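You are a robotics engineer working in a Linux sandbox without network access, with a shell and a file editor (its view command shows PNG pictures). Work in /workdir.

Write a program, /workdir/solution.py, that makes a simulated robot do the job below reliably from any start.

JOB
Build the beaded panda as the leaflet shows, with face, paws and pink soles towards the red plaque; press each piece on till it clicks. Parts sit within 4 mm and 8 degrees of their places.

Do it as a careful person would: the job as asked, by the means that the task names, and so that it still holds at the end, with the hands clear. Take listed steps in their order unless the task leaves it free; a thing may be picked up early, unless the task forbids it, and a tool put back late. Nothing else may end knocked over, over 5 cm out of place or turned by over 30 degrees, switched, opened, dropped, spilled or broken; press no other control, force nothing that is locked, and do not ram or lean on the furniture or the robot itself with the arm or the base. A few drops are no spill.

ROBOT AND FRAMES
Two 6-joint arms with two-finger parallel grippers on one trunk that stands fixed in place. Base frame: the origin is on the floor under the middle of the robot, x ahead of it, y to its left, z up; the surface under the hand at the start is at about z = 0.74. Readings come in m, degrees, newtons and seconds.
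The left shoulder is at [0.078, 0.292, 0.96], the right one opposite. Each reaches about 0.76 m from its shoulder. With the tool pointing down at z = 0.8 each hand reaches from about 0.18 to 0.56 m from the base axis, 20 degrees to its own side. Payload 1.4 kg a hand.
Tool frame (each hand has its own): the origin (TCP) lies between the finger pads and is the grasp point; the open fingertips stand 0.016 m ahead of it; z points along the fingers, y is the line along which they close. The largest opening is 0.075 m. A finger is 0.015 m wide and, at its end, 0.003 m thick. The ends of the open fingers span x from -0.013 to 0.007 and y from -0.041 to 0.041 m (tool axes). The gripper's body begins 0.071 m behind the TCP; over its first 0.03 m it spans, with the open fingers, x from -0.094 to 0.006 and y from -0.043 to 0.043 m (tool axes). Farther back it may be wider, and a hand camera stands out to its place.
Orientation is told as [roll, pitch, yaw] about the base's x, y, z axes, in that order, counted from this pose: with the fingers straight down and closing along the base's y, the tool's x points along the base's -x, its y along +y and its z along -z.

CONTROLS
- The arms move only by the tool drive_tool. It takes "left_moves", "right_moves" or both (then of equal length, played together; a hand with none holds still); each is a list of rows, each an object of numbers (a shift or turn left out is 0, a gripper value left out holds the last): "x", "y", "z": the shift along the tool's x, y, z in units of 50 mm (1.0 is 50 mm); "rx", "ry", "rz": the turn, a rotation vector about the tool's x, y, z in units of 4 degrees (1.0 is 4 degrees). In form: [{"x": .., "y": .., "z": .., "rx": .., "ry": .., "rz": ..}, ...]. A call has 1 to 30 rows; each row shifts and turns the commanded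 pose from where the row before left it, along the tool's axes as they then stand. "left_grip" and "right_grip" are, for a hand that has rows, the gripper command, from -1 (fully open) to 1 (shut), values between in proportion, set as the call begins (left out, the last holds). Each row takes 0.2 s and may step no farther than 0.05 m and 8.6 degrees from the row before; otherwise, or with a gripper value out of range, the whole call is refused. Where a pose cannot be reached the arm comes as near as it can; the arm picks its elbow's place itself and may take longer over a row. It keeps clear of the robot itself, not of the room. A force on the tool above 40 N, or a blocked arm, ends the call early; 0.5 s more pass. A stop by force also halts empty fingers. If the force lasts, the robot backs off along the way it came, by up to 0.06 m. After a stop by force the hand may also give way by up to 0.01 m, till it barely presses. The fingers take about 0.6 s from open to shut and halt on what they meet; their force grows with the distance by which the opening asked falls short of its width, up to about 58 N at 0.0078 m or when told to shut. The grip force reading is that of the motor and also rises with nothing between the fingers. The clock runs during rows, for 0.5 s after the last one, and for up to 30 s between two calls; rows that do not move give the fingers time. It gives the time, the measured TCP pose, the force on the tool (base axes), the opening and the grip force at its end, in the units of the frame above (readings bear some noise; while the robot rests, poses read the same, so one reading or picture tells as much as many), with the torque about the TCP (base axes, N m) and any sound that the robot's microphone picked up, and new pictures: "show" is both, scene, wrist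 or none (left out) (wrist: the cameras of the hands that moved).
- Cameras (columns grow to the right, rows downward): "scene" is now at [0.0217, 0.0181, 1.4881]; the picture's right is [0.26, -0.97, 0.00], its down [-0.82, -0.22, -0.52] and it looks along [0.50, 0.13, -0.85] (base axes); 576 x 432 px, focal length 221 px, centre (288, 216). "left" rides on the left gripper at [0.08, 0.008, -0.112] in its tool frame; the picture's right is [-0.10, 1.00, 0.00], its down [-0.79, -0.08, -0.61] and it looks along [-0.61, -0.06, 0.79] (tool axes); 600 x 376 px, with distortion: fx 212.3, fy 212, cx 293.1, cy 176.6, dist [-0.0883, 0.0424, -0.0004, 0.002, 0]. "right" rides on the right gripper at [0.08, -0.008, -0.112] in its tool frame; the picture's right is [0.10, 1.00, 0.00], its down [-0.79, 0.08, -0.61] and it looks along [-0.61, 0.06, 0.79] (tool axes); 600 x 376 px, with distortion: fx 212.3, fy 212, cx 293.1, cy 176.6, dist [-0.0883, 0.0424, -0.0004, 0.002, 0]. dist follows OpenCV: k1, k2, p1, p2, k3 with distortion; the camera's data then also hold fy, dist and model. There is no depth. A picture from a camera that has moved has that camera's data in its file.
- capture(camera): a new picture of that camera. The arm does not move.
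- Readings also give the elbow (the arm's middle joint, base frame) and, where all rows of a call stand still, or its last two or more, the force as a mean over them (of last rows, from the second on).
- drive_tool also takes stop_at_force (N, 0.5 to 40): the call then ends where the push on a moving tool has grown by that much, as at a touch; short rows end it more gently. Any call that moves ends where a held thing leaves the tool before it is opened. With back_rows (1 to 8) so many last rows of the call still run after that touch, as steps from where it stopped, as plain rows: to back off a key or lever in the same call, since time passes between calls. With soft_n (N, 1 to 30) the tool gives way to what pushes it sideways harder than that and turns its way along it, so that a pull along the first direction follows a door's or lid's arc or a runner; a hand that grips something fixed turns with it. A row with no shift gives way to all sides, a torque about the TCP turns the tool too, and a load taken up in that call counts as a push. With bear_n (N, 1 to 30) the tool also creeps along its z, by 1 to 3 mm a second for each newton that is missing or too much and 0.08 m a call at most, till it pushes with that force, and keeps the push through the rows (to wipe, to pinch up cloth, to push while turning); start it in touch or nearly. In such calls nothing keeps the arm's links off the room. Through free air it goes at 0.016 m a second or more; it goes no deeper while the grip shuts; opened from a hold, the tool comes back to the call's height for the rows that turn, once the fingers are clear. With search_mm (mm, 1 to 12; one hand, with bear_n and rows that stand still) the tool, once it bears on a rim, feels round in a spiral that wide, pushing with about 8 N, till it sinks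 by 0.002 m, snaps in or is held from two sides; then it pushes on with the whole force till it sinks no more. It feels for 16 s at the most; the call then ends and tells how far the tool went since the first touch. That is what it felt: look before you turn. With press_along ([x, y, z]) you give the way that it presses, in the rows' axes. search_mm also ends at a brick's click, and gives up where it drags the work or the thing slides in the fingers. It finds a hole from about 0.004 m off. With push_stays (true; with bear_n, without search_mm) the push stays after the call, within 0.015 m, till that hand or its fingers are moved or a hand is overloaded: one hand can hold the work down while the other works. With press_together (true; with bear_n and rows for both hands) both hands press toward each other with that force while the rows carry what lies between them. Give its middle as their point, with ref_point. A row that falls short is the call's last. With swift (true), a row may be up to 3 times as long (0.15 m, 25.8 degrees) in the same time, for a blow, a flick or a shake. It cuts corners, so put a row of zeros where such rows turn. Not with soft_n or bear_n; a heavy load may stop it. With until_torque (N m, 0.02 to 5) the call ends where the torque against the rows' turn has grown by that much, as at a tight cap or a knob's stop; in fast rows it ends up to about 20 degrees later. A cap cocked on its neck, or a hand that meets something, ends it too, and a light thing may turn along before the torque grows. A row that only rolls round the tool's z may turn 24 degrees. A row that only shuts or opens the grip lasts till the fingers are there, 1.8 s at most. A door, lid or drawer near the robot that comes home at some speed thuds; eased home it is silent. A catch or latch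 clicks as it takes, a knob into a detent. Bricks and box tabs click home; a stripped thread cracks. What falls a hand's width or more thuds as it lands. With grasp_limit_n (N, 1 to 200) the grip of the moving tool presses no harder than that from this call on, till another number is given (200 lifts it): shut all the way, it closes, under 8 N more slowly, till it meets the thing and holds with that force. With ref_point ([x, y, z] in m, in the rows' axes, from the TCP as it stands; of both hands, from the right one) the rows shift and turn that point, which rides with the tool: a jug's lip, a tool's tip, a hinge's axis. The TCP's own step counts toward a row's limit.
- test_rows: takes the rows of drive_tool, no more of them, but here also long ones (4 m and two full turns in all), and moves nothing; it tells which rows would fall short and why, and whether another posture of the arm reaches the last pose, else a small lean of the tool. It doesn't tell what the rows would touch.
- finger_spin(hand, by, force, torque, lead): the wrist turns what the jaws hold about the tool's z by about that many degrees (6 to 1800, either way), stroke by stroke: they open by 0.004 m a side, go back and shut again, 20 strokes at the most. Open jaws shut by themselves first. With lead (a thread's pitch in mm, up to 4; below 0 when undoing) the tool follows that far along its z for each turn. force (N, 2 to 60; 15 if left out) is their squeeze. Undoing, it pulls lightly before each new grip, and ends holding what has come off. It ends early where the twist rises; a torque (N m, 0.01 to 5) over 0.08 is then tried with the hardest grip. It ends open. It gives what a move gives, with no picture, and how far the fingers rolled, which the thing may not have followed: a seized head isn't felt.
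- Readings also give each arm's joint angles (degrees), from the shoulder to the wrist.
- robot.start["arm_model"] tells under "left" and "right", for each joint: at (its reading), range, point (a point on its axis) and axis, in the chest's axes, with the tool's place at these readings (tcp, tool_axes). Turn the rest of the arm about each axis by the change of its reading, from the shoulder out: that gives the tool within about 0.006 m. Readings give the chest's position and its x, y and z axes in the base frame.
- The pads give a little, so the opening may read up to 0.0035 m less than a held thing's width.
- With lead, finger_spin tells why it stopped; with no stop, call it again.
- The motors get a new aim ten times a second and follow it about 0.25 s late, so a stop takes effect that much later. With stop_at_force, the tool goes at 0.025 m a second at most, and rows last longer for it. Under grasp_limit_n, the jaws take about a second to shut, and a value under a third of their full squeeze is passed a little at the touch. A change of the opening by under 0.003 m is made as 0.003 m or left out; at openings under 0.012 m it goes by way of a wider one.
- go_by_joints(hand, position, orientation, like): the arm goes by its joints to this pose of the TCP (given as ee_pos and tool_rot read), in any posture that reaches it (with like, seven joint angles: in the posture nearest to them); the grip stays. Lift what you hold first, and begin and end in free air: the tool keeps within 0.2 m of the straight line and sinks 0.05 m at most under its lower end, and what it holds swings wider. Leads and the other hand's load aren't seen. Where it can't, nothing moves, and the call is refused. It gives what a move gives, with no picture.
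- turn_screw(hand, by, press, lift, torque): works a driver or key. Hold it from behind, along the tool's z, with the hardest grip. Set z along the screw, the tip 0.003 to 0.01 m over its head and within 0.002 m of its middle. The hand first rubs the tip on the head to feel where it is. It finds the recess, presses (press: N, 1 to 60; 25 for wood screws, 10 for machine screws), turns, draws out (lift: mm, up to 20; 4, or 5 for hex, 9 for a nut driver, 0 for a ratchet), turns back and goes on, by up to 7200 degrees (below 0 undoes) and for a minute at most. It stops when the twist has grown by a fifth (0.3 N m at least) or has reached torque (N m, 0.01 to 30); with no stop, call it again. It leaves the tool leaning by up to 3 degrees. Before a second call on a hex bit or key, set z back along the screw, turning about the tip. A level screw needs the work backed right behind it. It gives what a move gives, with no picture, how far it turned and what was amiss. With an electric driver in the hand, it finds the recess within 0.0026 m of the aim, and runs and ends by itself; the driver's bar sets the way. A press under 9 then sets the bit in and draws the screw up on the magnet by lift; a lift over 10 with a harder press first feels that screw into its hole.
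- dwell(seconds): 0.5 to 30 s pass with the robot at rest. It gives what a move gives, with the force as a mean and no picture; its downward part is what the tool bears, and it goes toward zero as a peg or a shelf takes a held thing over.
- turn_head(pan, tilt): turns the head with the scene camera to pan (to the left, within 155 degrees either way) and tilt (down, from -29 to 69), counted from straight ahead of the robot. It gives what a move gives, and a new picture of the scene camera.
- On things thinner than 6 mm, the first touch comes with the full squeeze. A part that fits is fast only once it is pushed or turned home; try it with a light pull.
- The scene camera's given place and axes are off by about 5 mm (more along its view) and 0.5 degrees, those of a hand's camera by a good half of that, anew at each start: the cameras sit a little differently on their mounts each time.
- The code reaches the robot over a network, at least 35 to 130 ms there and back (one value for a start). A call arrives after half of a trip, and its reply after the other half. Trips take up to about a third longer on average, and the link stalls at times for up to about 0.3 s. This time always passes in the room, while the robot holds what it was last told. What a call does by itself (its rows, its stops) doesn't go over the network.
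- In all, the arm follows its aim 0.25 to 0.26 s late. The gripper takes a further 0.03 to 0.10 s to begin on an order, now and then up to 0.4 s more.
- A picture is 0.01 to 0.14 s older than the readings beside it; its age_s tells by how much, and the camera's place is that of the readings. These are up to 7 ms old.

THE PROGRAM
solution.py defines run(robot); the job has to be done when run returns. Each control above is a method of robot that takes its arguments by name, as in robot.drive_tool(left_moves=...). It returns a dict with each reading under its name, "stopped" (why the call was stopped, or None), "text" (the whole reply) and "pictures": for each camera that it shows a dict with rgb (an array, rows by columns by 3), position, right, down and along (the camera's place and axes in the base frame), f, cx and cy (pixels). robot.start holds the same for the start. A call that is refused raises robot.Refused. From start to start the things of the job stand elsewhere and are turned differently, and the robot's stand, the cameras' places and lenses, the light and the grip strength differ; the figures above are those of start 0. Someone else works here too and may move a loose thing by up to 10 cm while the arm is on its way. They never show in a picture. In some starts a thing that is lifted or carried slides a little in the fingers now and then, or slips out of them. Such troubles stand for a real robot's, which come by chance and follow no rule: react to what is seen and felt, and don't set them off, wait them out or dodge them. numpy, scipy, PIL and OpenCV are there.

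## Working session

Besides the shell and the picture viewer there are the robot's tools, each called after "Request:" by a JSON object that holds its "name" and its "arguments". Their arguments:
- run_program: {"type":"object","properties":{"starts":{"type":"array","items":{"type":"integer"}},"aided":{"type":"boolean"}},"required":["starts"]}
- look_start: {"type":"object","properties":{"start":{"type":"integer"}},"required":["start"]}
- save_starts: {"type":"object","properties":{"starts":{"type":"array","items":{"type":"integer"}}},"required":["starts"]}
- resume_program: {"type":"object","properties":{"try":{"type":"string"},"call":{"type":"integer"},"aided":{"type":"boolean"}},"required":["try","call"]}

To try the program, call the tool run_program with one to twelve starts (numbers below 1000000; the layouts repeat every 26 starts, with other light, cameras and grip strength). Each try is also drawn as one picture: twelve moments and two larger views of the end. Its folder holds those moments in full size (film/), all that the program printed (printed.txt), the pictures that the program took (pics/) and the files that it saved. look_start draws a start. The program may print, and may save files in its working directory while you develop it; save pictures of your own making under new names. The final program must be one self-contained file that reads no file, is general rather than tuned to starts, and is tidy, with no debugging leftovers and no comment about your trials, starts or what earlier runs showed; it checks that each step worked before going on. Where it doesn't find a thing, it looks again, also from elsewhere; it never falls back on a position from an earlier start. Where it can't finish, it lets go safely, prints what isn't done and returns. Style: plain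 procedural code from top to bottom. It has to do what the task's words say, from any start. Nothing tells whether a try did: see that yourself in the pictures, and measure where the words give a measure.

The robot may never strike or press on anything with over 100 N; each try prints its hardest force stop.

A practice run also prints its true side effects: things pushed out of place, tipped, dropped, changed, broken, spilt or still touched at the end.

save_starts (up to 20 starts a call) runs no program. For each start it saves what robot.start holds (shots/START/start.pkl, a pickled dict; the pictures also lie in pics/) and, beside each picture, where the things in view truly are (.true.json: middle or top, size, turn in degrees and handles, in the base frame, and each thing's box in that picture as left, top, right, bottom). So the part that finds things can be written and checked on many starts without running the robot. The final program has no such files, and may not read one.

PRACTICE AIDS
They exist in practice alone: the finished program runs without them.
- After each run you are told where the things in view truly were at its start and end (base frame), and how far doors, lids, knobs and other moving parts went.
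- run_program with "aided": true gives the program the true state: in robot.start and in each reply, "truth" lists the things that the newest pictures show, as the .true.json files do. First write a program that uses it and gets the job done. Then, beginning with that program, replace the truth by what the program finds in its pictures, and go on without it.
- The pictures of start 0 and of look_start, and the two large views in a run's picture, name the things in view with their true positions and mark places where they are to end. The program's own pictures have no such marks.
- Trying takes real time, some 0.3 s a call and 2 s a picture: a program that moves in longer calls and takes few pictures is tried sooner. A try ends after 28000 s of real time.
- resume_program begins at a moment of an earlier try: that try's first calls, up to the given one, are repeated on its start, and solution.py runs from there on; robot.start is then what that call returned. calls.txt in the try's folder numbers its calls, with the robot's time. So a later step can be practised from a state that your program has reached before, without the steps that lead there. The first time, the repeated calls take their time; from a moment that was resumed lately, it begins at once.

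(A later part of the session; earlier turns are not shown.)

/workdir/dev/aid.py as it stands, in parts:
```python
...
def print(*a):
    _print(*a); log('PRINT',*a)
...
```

```bash
cd /workdir; cat > /tmp/sheet.py <<'EOF'
import cv2,glob,sys,numpy as np
run,a,b=sys.argv[1],int(sys.argv[2]),int(sys.argv[3]); step=int(sys.argv[4]) if len(sys.argv)>4 else 1
n=lambda f:int(f.split('/')[-1].split('_')[0])
fs=sorted([f for f in glob.glob('/workdir/runs/%s/pics/*.png'%run) if a<=n(f)<=b],key=n)[::step][:30]
ims=[]
for f in fs:
    im=cv2.imread(f)
    im=cv2.resize(im[40:260,180:460] if 'scene' in f else im[:300,90:510],(280,200)); im=(255*(im/255.)**0.7).astype(np.uint8); cv2.putText(im,f.split('/')[-1][:-4],(3,14),0,0.5,(255,0,0),1); ims.append(im)
ims+=[np.zeros((200,280,3),np.uint8)]*(-len(ims)%6)
cv2.imwrite(sys.argv[5] if len(sys.argv)>5 else '/tmp/m.png',np.vstack([np.hstack(ims[i:i+6]) for i in range(0,len(ims),6)]))
EOF
for s in 3022 3024 3015; do echo $s; ls runs/040_start$s/pics | grep scene.png | sort -n | head -24 | cut -d_ -f1 | tr '\n' ' '; echo; grep capture runs/040_start$s/calls.txt | head -24 | awk '{printf "%s@%s ",$1,$2}'; echo; done
```

```text
3022
000 003 004 037 038 112 139 150 183 184 272 339 413 483 566 635 826 1046 1282 1517 1770 1776 1804 1805 
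4@4.5 31@51.1 32@53.5 92@147.2 115@192.5 125@212.0 155@259.3 156@261.9 238@371.2 302@463.8 373@570.4 440@672.1 521@783.4 588@880.0 775@1103.6 991@1375.8 1224@1671.3 1456@1969.1 1707@2294.2 1713@2304.7 1741@2357.5 1742@2360.8 1964@2640.1 2201@2940.1 
3024
000 003 004 037 038 110 181 252 326 444 505 564 633 646 659 844 1084 1332 1572 1827 1874 1875 2101 2348 
4@3.6 30@49.3 31@51.5 90@136.4 153@227.1 218@316.3 288@403.4 401@543.1 460@627.3 517@716.5 584@819.3 597@860.0 609@906.2 790@1145.3 1026@1444.7 1271@1747.1 1508@2046.7 1761@2373.3 1808@2462.0 1809@2465.8 2034@2731.9 2279@3045.6 2524@3365.2 2766@3670.9 
3015
000 003 004 038 039 126 154 166 199 200 274 335 407 511 560 689 886 916 997 1036 1124 1221 1288 1358 
4@4.0 31@56.8 32@59.2 105@155.5 129@202.9 140@225.4 170@272.7 171@275.3 240@374.2 297@472.1 366@568.4 467@694.2 515@771.1 640@953.5 833@1212.2 863@1270.1 943@1398.6 982@1462.9 1069@1598.3 1165@1724.4 1231@1827.6 1300@1929.8 1369@2036.1 
```

```bash
cd /workdir; python /tmp/sheet.py 040_start3022 560 720 1 /tmp/a.png; python /tmp/sheet.py 040_start3024 560 740 1 /tmp/b.png; python /tmp/sheet.py 040_start3015 880 1130 2 /tmp/c.png
```

```text
(no output)
```

View /tmp/a.png

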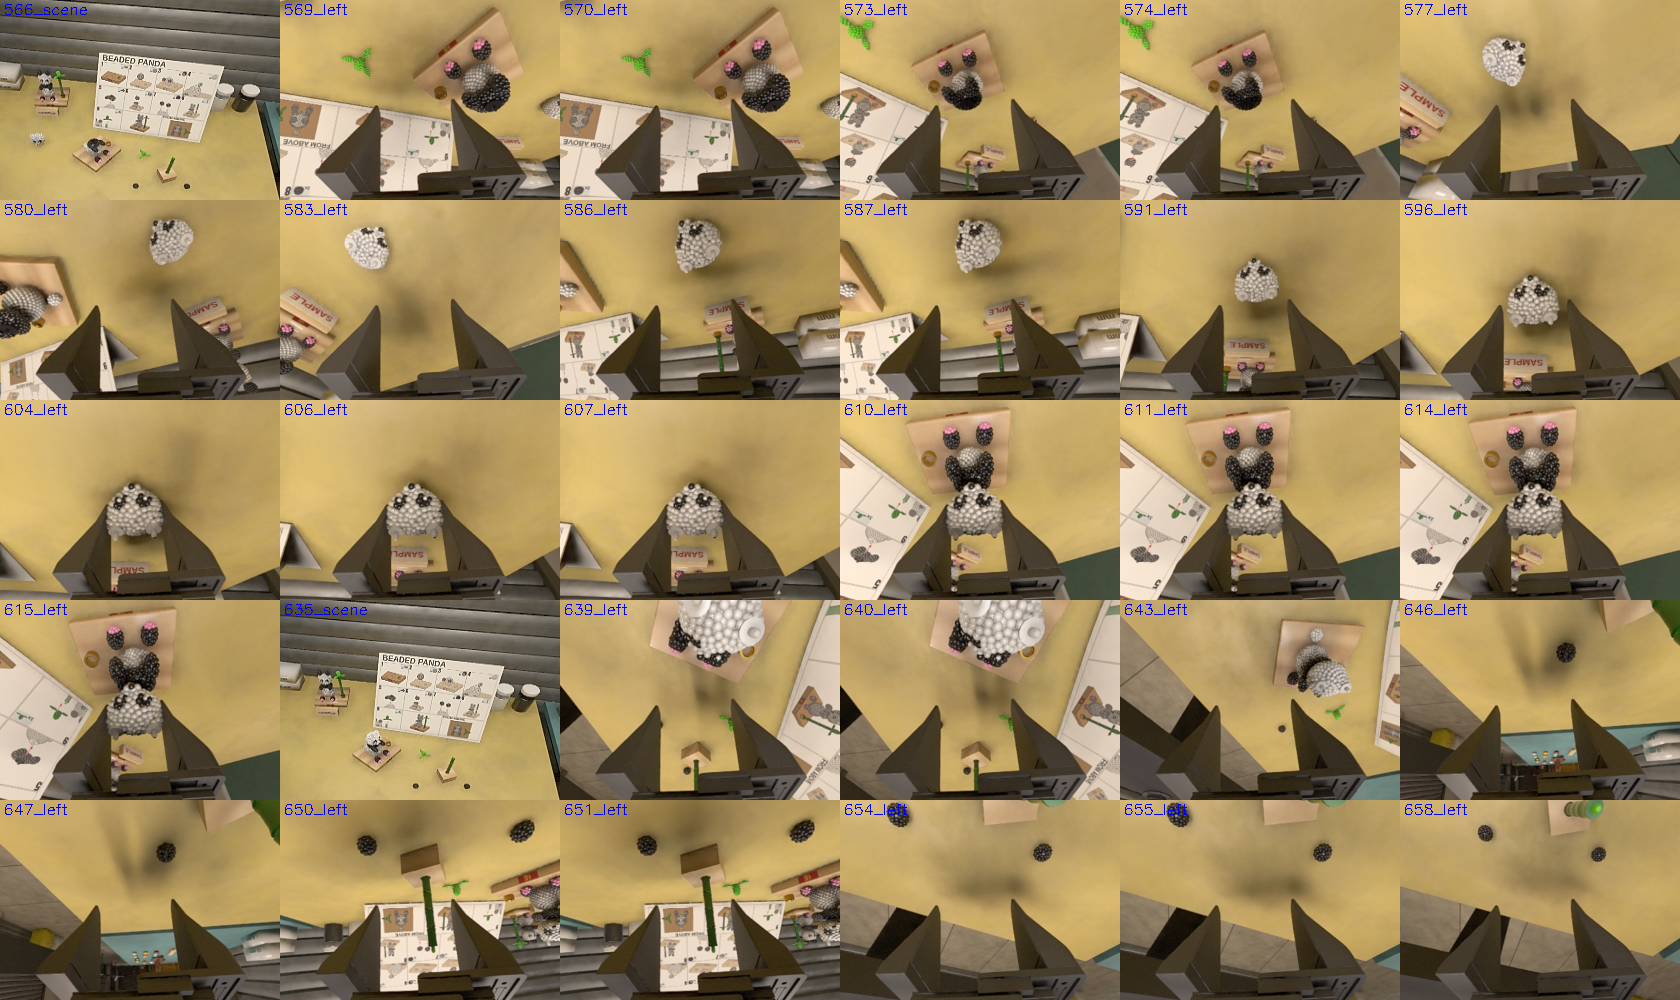

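View /tmp/b.png

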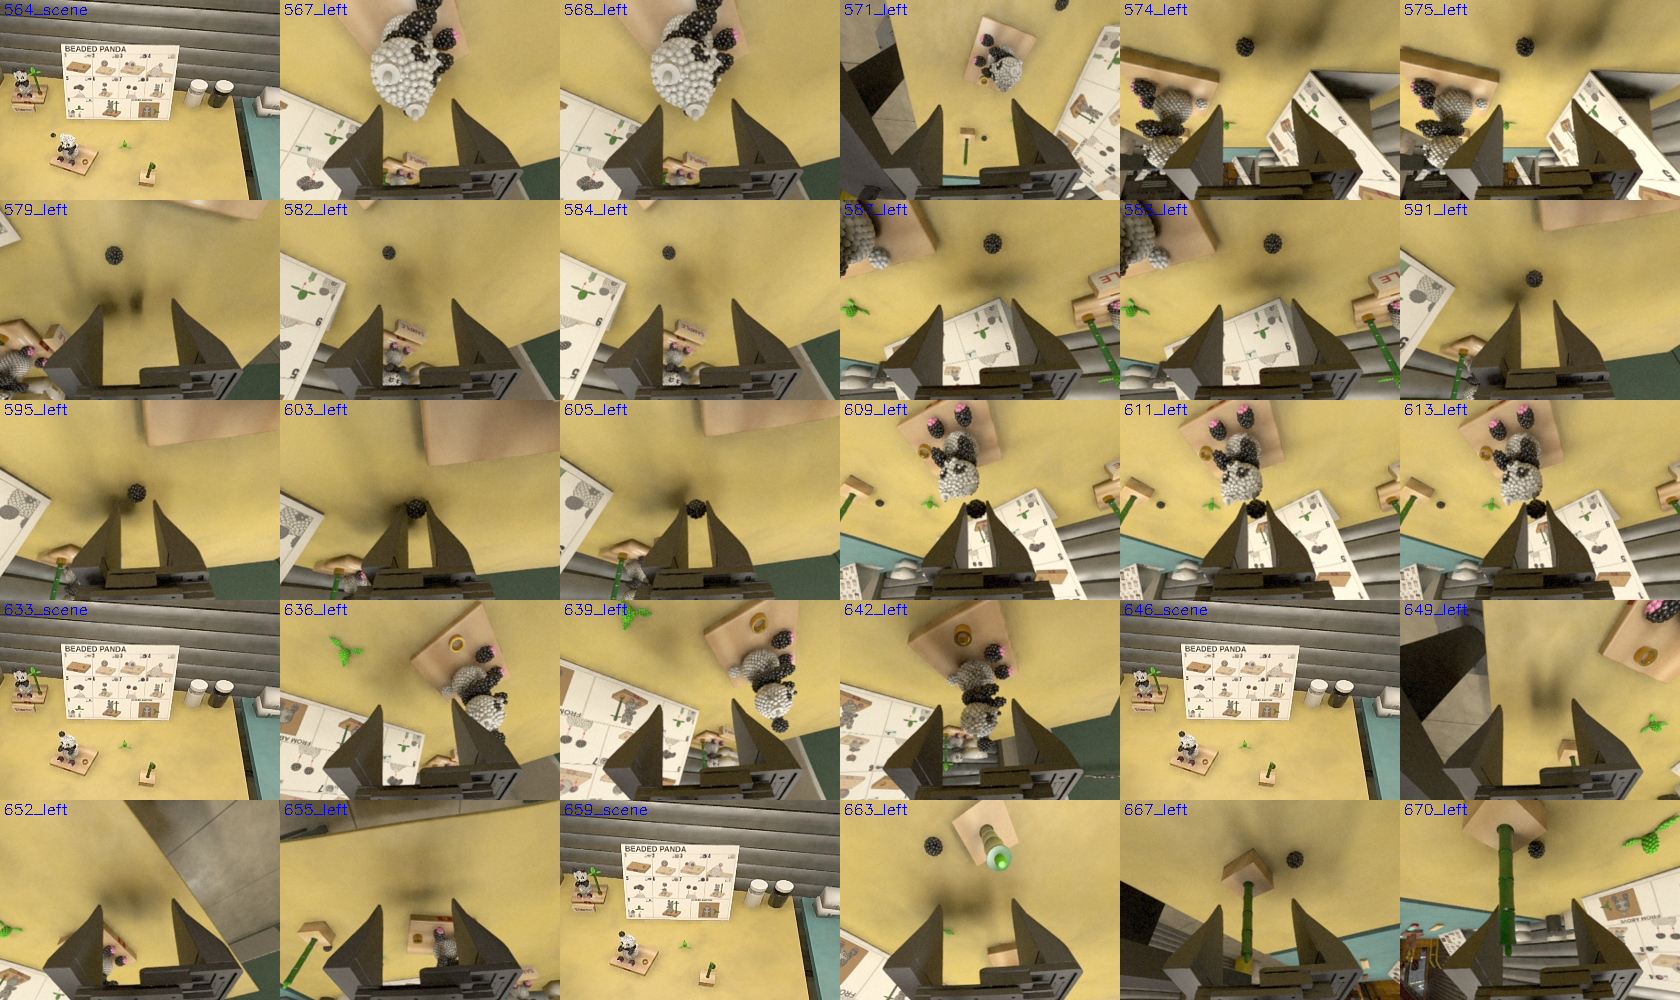

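View /tmp/c.png

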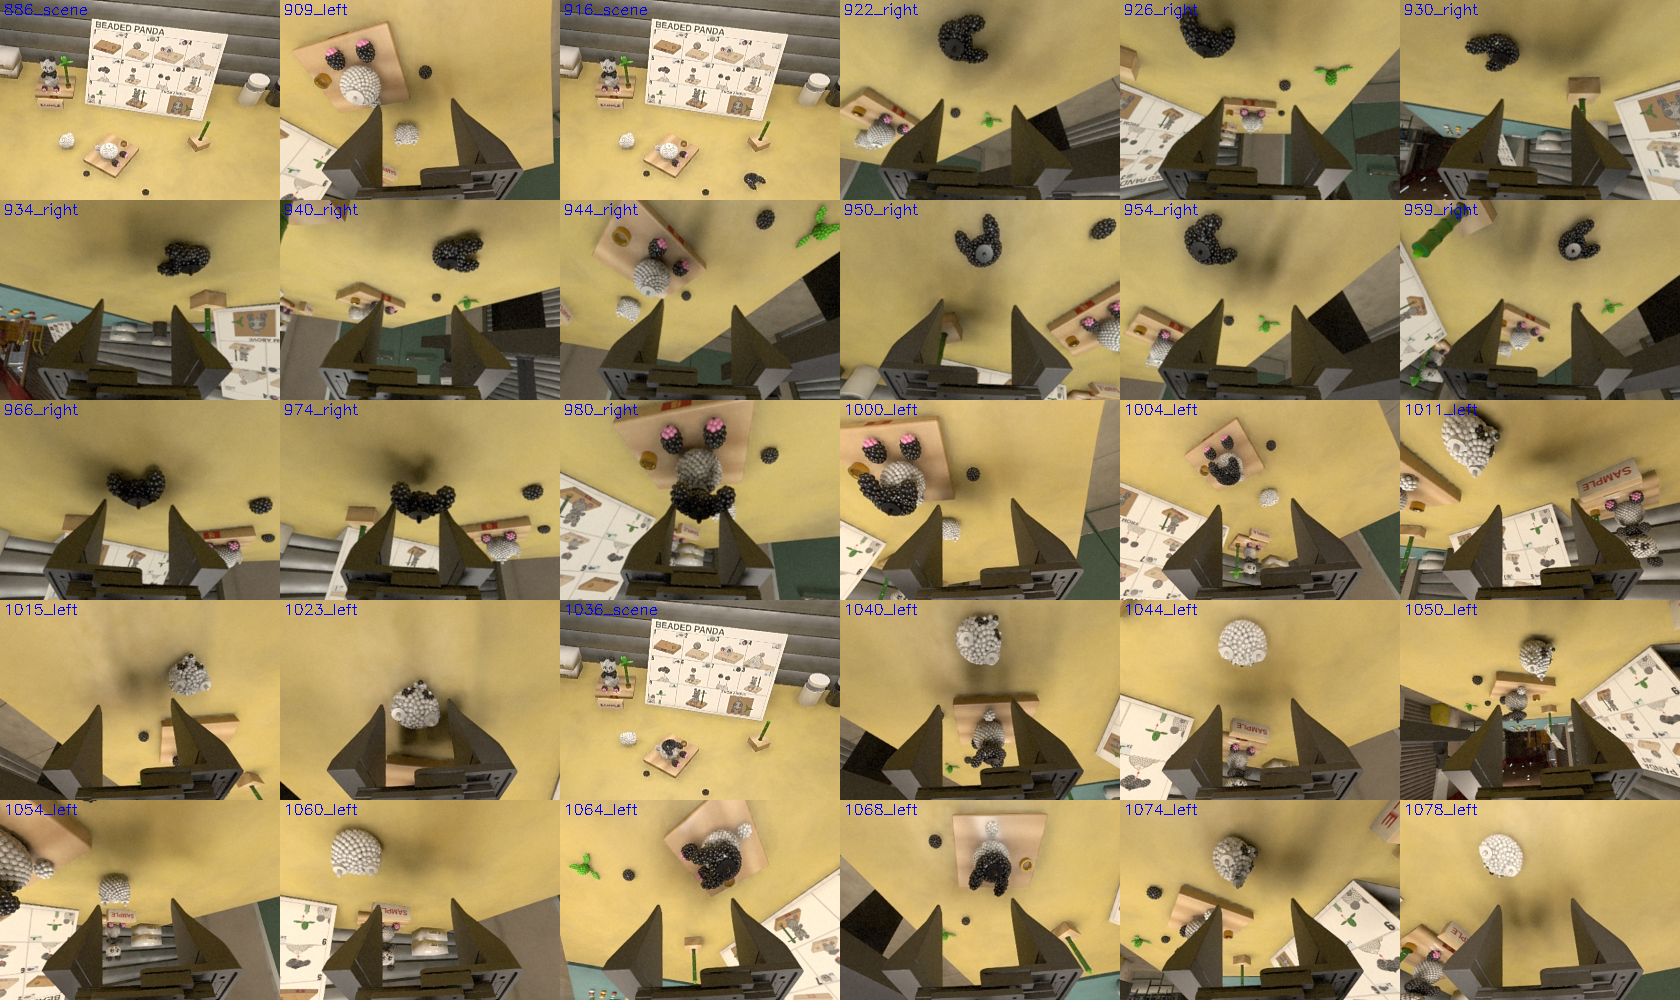

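```bash
cd /workdir; python /tmp/sheet.py 040_start3022 664 850 1 /tmp/a.png; python /tmp/sheet.py 040_start3024 676 870 1 /tmp/b.png; sed -n 612,690p runs/040_start3022/calls.txt | awk '{printf "%s:%s%s ",$1,$2,($4=="drive_tool"?"":$4)}'; echo; echo; sed -n 625,700p runs/040_start3024/calls.txt | awk '{printf "%s:%s%s ",$1,$2,($4=="drive_tool"?"":$4)}'
```

```text
612:924.5test_rows 613:927.7 614:928.5 615:929.0test_rows 616:932.0 617:932.8 618:933.9 619:934.9 620:936.1 621:936.9 622:937.7 623:938.8 624:939.9 625:940.7 626:941.5 627:942.3 628:943.2 629:944.8 630:945.6 631:947.7 632:948.5 633:948.7test_rows 634:955.4 635:957.8 636:958.6 637:959.8 638:960.8 639:961.6 640:962.7 641:963.5 642:964.4 643:965.3 644:966.1 645:966.9 646:967.7 647:968.5 648:969.3 649:970.1 650:970.9 651:971.7 652:972.5 653:973.6 654:974.4 655:975.2 656:976.0 657:976.8 658:977.6 659:978.4 660:979.2 661:980.0 662:980.8 663:982.4 664:984.0 665:985.8 666:988.0 667:990.6 668:993.9 669:995.3 670:996.5 671:997.3 672:998.5 673:999.3 674:1000.1 675:1000.9 676:1001.8 677:1002.6 678:1003.4 679:1004.2 680:1005.0 681:1005.8 682:1006.5 683:1007.4 684:1008.4 685:1009.2 686:1010.4 687:1011.3 688:1012.1 689:1012.9 690:1013.7 

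625:951.0 626:952.8 627:953.6 628:953.8test_rows 629:959.4 630:960.2 631:960.3test_rows 632:962.1 633:962.9 634:964.6test_rows 635:968.0 636:968.9 637:969.8test_rows 638:972.9 639:973.6 640:974.4 641:976.0test_rows 642:978.6 643:979.4 644:979.8test_rows 645:984.1 646:985.1 647:985.8test_rows 648:992.0 649:992.7 650:993.3test_rows 651:995.0 652:995.8 653:996.4test_rows 654:1002.0 655:1002.8 656:1003.6 657:1004.1test_rows 658:1008.9 659:1009.7 660:1010.7 661:1011.7 662:1012.9 663:1013.7 664:1014.7 665:1015.7 666:1016.5 667:1017.3 668:1018.1 669:1018.9 670:1020.4 671:1021.2 672:1023.0 673:1023.9 674:1024.1test_rows 675:1030.7 676:1031.5 677:1032.2 678:1033.0 679:1034.3 680:1035.1 681:1036.2 682:1037.0 683:1037.7 684:1038.5 685:1039.3 686:1040.1 687:1041.2 688:1041.9 689:1042.7 690:1044.0 691:1044.8 692:1045.5 693:1046.3 694:1047.2 695:1048.0 696:1048.8 697:1049.6 698:1050.6 699:1051.3 700:1052.6 
```

View /tmp/a.png

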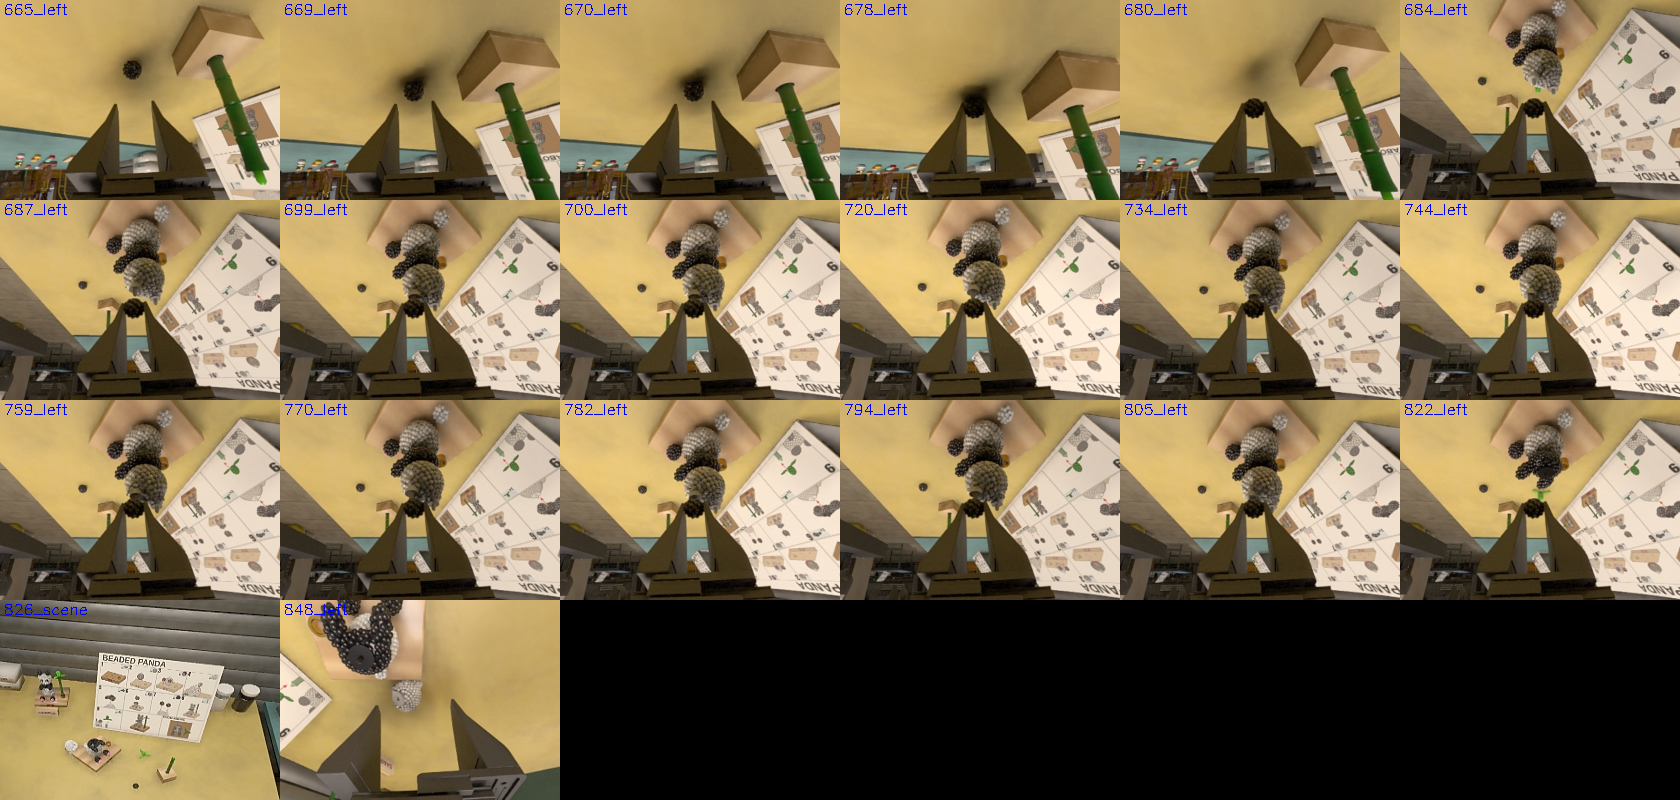

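View /tmp/b.png

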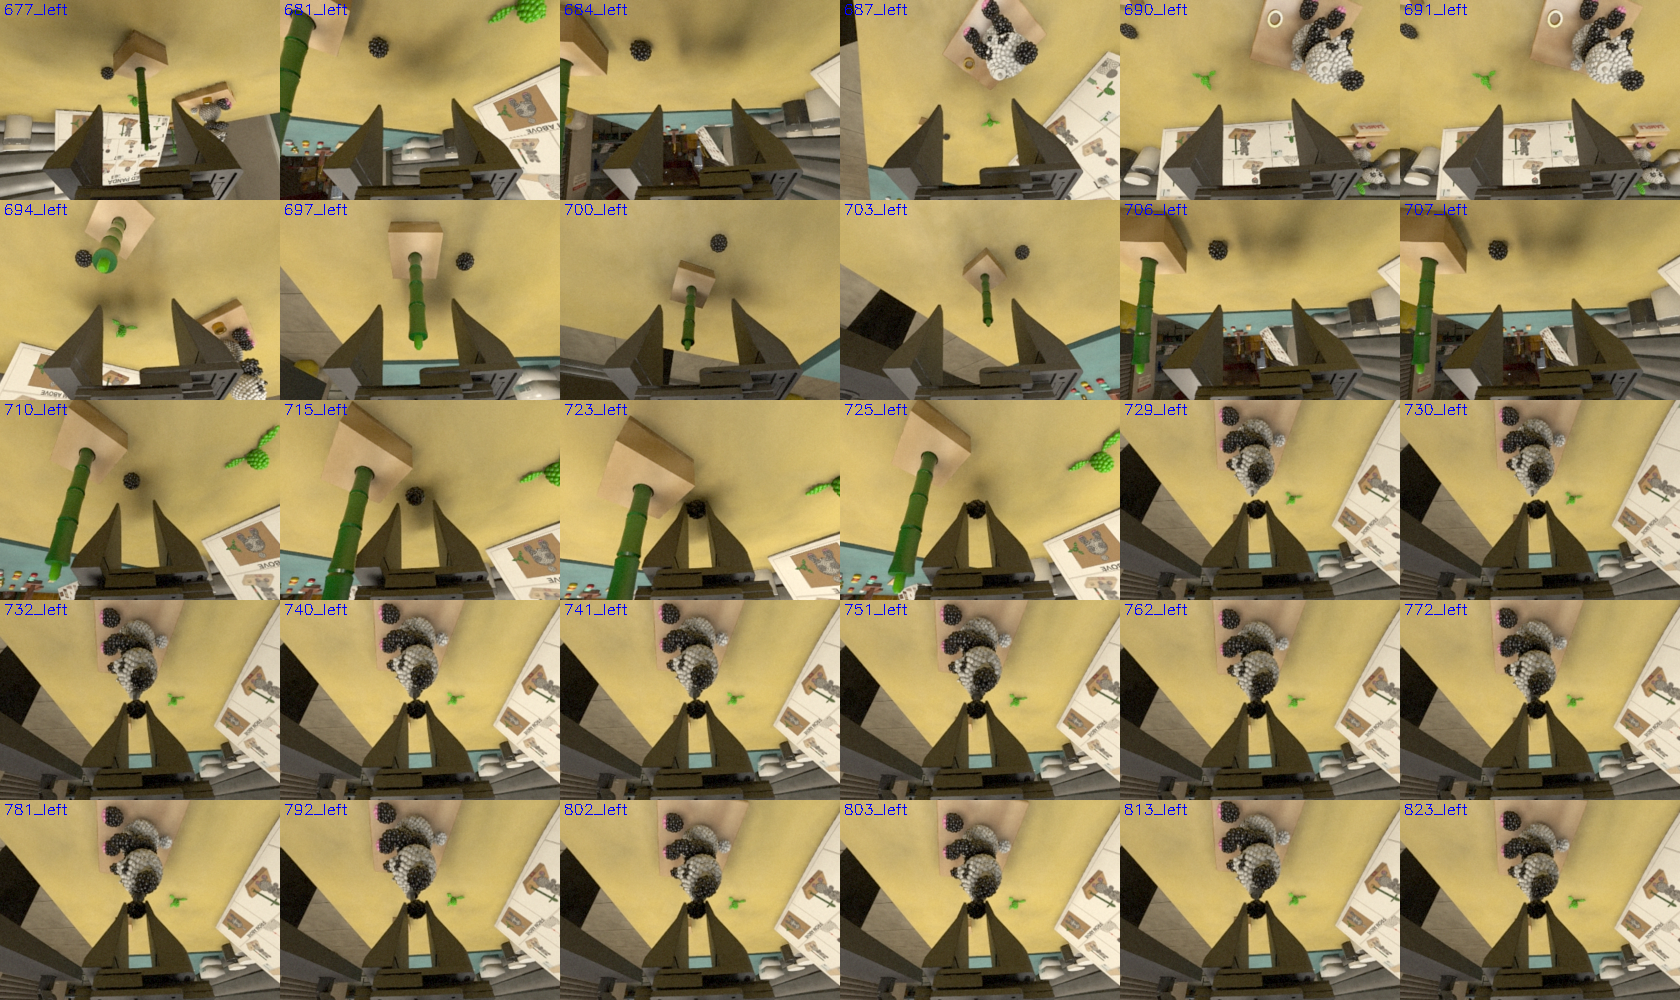

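```bash
cd /workdir; python - <<'EOF'
import cv2,numpy as np,json
rows=[]
for run,ns in (('3022',(670,678,680,684,687,699)),('3022',(720,734,744,759,782,805)),('3024',(715,723,725,729,732,740)),('3024',(751,762,772,781,802,823)),('3024',(595,603,605,609,611,613))):
    ims=[]
    for n in ns:
        im=cv2.imread('runs/040_start%s/pics/%03d_left.png'%(run,n))[105:195,248:338]
        im=cv2.resize((255*(im/255.)**0.55).astype(np.uint8),(280,280),interpolation=cv2.INTER_CUBIC); cv2.putText(im,'%s %d'%(run,n),(3,14),0,0.5,(255,0,0),1); ims.append(im)
    rows.append(np.hstack(ims))
    j=json.load(open('runs/040_start%s/pics/%03d_left.json'%(run,ns[-1]))); print(run,ns[-1],np.round(j['position'],3),np.round(j['along'],2))
cv2.imwrite('/tmp/a.png',np.vstack(rows))
EOF
cat dev/presses.py; python dev/presses.py 034 | grep -i ear | head -30
```

```text
3022 699 [0.482 0.297 0.958] [ 0.18 -0.92 -0.35]
3022 805 [0.482 0.301 0.961] [ 0.18 -0.92 -0.36]
3024 740 [0.487 0.336 0.987] [ 0.02 -0.85 -0.53]
3024 823 [0.488 0.341 0.982] [ 0.01 -0.84 -0.54]
3024 613 [0.394 0.313 0.984] [ 0.75 -0.45 -0.48]
import re,sys,glob
for f in sorted(glob.glob('/workdir/runs/%s_start*/out.txt'%sys.argv[1])):
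    name=None;cur=[];g=''
    for l in open(f):
        m=re.search(r'plan (\w+) (\w+) \S+ .*grasp (\[.*?\])',l)
        if m: g=m.group(2)+m.group(3)
        m=re.search(r'load (\w+).*TRUE-est \[(.*?)\] yaw (\S+) tilt (\d+)',l)
        if m: name=m.group(1); le=[float(x) for x in m.group(2).split()]; ly=float(m.group(3)); tl=m.group(4)
        m=re.search(r'update plinth.*TRUE-est \[(.*?)\] yaw (\S+)',l)
        if m and name: pe=[float(x) for x in m.group(1).split()]; rel='(%.1f %.1f %.1f y%.0f t%s)'%(*[a-b for a,b in zip(le,pe)],ly-float(m.group(2)),tl); cur=[]
        m=re.search(r'part z (\S+) F \[(.*?)\] (\w+)',l)
        if m: cur.append(m.group(1)+('' if float(m.group(2).split(',')[2])<9.5 else '/%.0f'%float(m.group(2).split(',')[2]))+('*' if m.group(3)=='True' else ''))
        if 'PRESSED' in l or 'not go on' in l: print(f.split('/')[3][4:],l[:7],name,g,rel,' '.join(cur),'' if 'PRESSED' in l else 'FAIL')
start60  757.2  ear left[75. 20.] (-1.7 -3.3 -1.1 y-1 t0) 2.2 0.2/10 -1.0/12* 
start60  991.8  ear left[-45.  20.] (-1.4 3.9 -2.3 y-0 t0) -0.0 -2.2/11 -4.6/14* 
start61  913.1  ear left[30. 20.] (-3.0 -0.5 -2.7 y-1 t1) 1.0 -0.3/11 -1.6/14* 
start61 1017.9  ear left[-30.  20.] (-2.8 1.6 -2.1 y-0 t1) 0.8 -0.9 -2.6/13* 
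start62  781.8  ear left[-60.  40.] (1.9 5.5 -3.3 y0 t1) 1.2 -0.3/11 -1.4/10* 
start62  893.0  ear left[-45.  20.] (-1.2 -4.1 -3.0 y-0 t1) 4.2 2.5/13 1.5/13* 
start63  962.9  ear left[-75.  40.] (-6.7 6.8 -5.5 y1 t1) 1.6 -0.9/12 -1.8/11* 
start63 1056.5  ear left[15. 30.] (-1.3 -2.9 -1.2 y1 t0) 2.2 -0.7/12* 
start64 1315.0  ear left[-0.3 20. ] (0.6 0.6 -2.0 y-0 t1) 1.5 -0.4/10 -1.5/13* 
start64 1566.0  ear left[-0.2 20. ] (0.3 1.2 -2.9 y0 t1) 2.1 -0.3 -1.5/12* 
start65 1275.8  ear right[105.  30.] (5.8 -2.3 0.3 y-1 t0) 1.5 0.0/11 -1.5* 
start65 1378.2  ear right[90. 30.] (2.4 1.4 0.9 y-1 t0) 1.2 -0.7 -1.6* 
start66 1034.5  ear right[30. 30.] (0.7 -1.3 0.1 y-2 t1) 1.2 -0.9/10 -1.7/12* 
start66 1135.1  ear left[15. 30.] (-2.8 -2.8 0.5 y-1 t1) 0.9 -1.3/11 -2.7/10* 
start67  844.5  ear left[-0. 10.] (-0.1 3.3 -2.8 y0 t2) 2.0 -0.3/11 -1.9/14* 
start67  932.6  ear left[ 0. 20.] (-0.1 3.3 -4.0 y0 t1) 2.1 -0.4/11 -1.1/12* 
start68  961.0  ear right[-0. 20.] (1.6 3.9 -2.1 y0 t1) 3.0 1.4/12 -0.1/14* 
start68 1105.4  ear right[15. 30.] (0.8 2.7 -1.9 y0 t1) 2.0 0.5 -0.6/11* 
start69  862.3  ear left[-105.   40.] (-2.6 2.7 -3.8 y1 t0) 2.3 0.0/12 -1.5/14* 
start69  969.3  ear left[-15.  20.] (-2.1 1.4 -3.0 y1 t1) 3.3 1.3/11 0.3/11* 
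start70 1044.4  ear left[-45.  20.] (-0.8 1.7 -1.4 y-1 t1) 0.6 -1.1/13 -2.0/15* 
start70 1139.0  ear left[-30.  10.] (-2.0 0.7 1.3 y-0 t1) -0.2 -1.9/11 -3.4/16* 
start71  823.3  ear left[60. 10.] (0.6 1.0 -1.7 y-0 t0) 2.6 2.0/11 0.7/16* 
start71  921.1  ear left[-0. 10.] (2.0 1.9 -1.0 y0 t0) 1.0 0.3/12 -1.2/17* 
```

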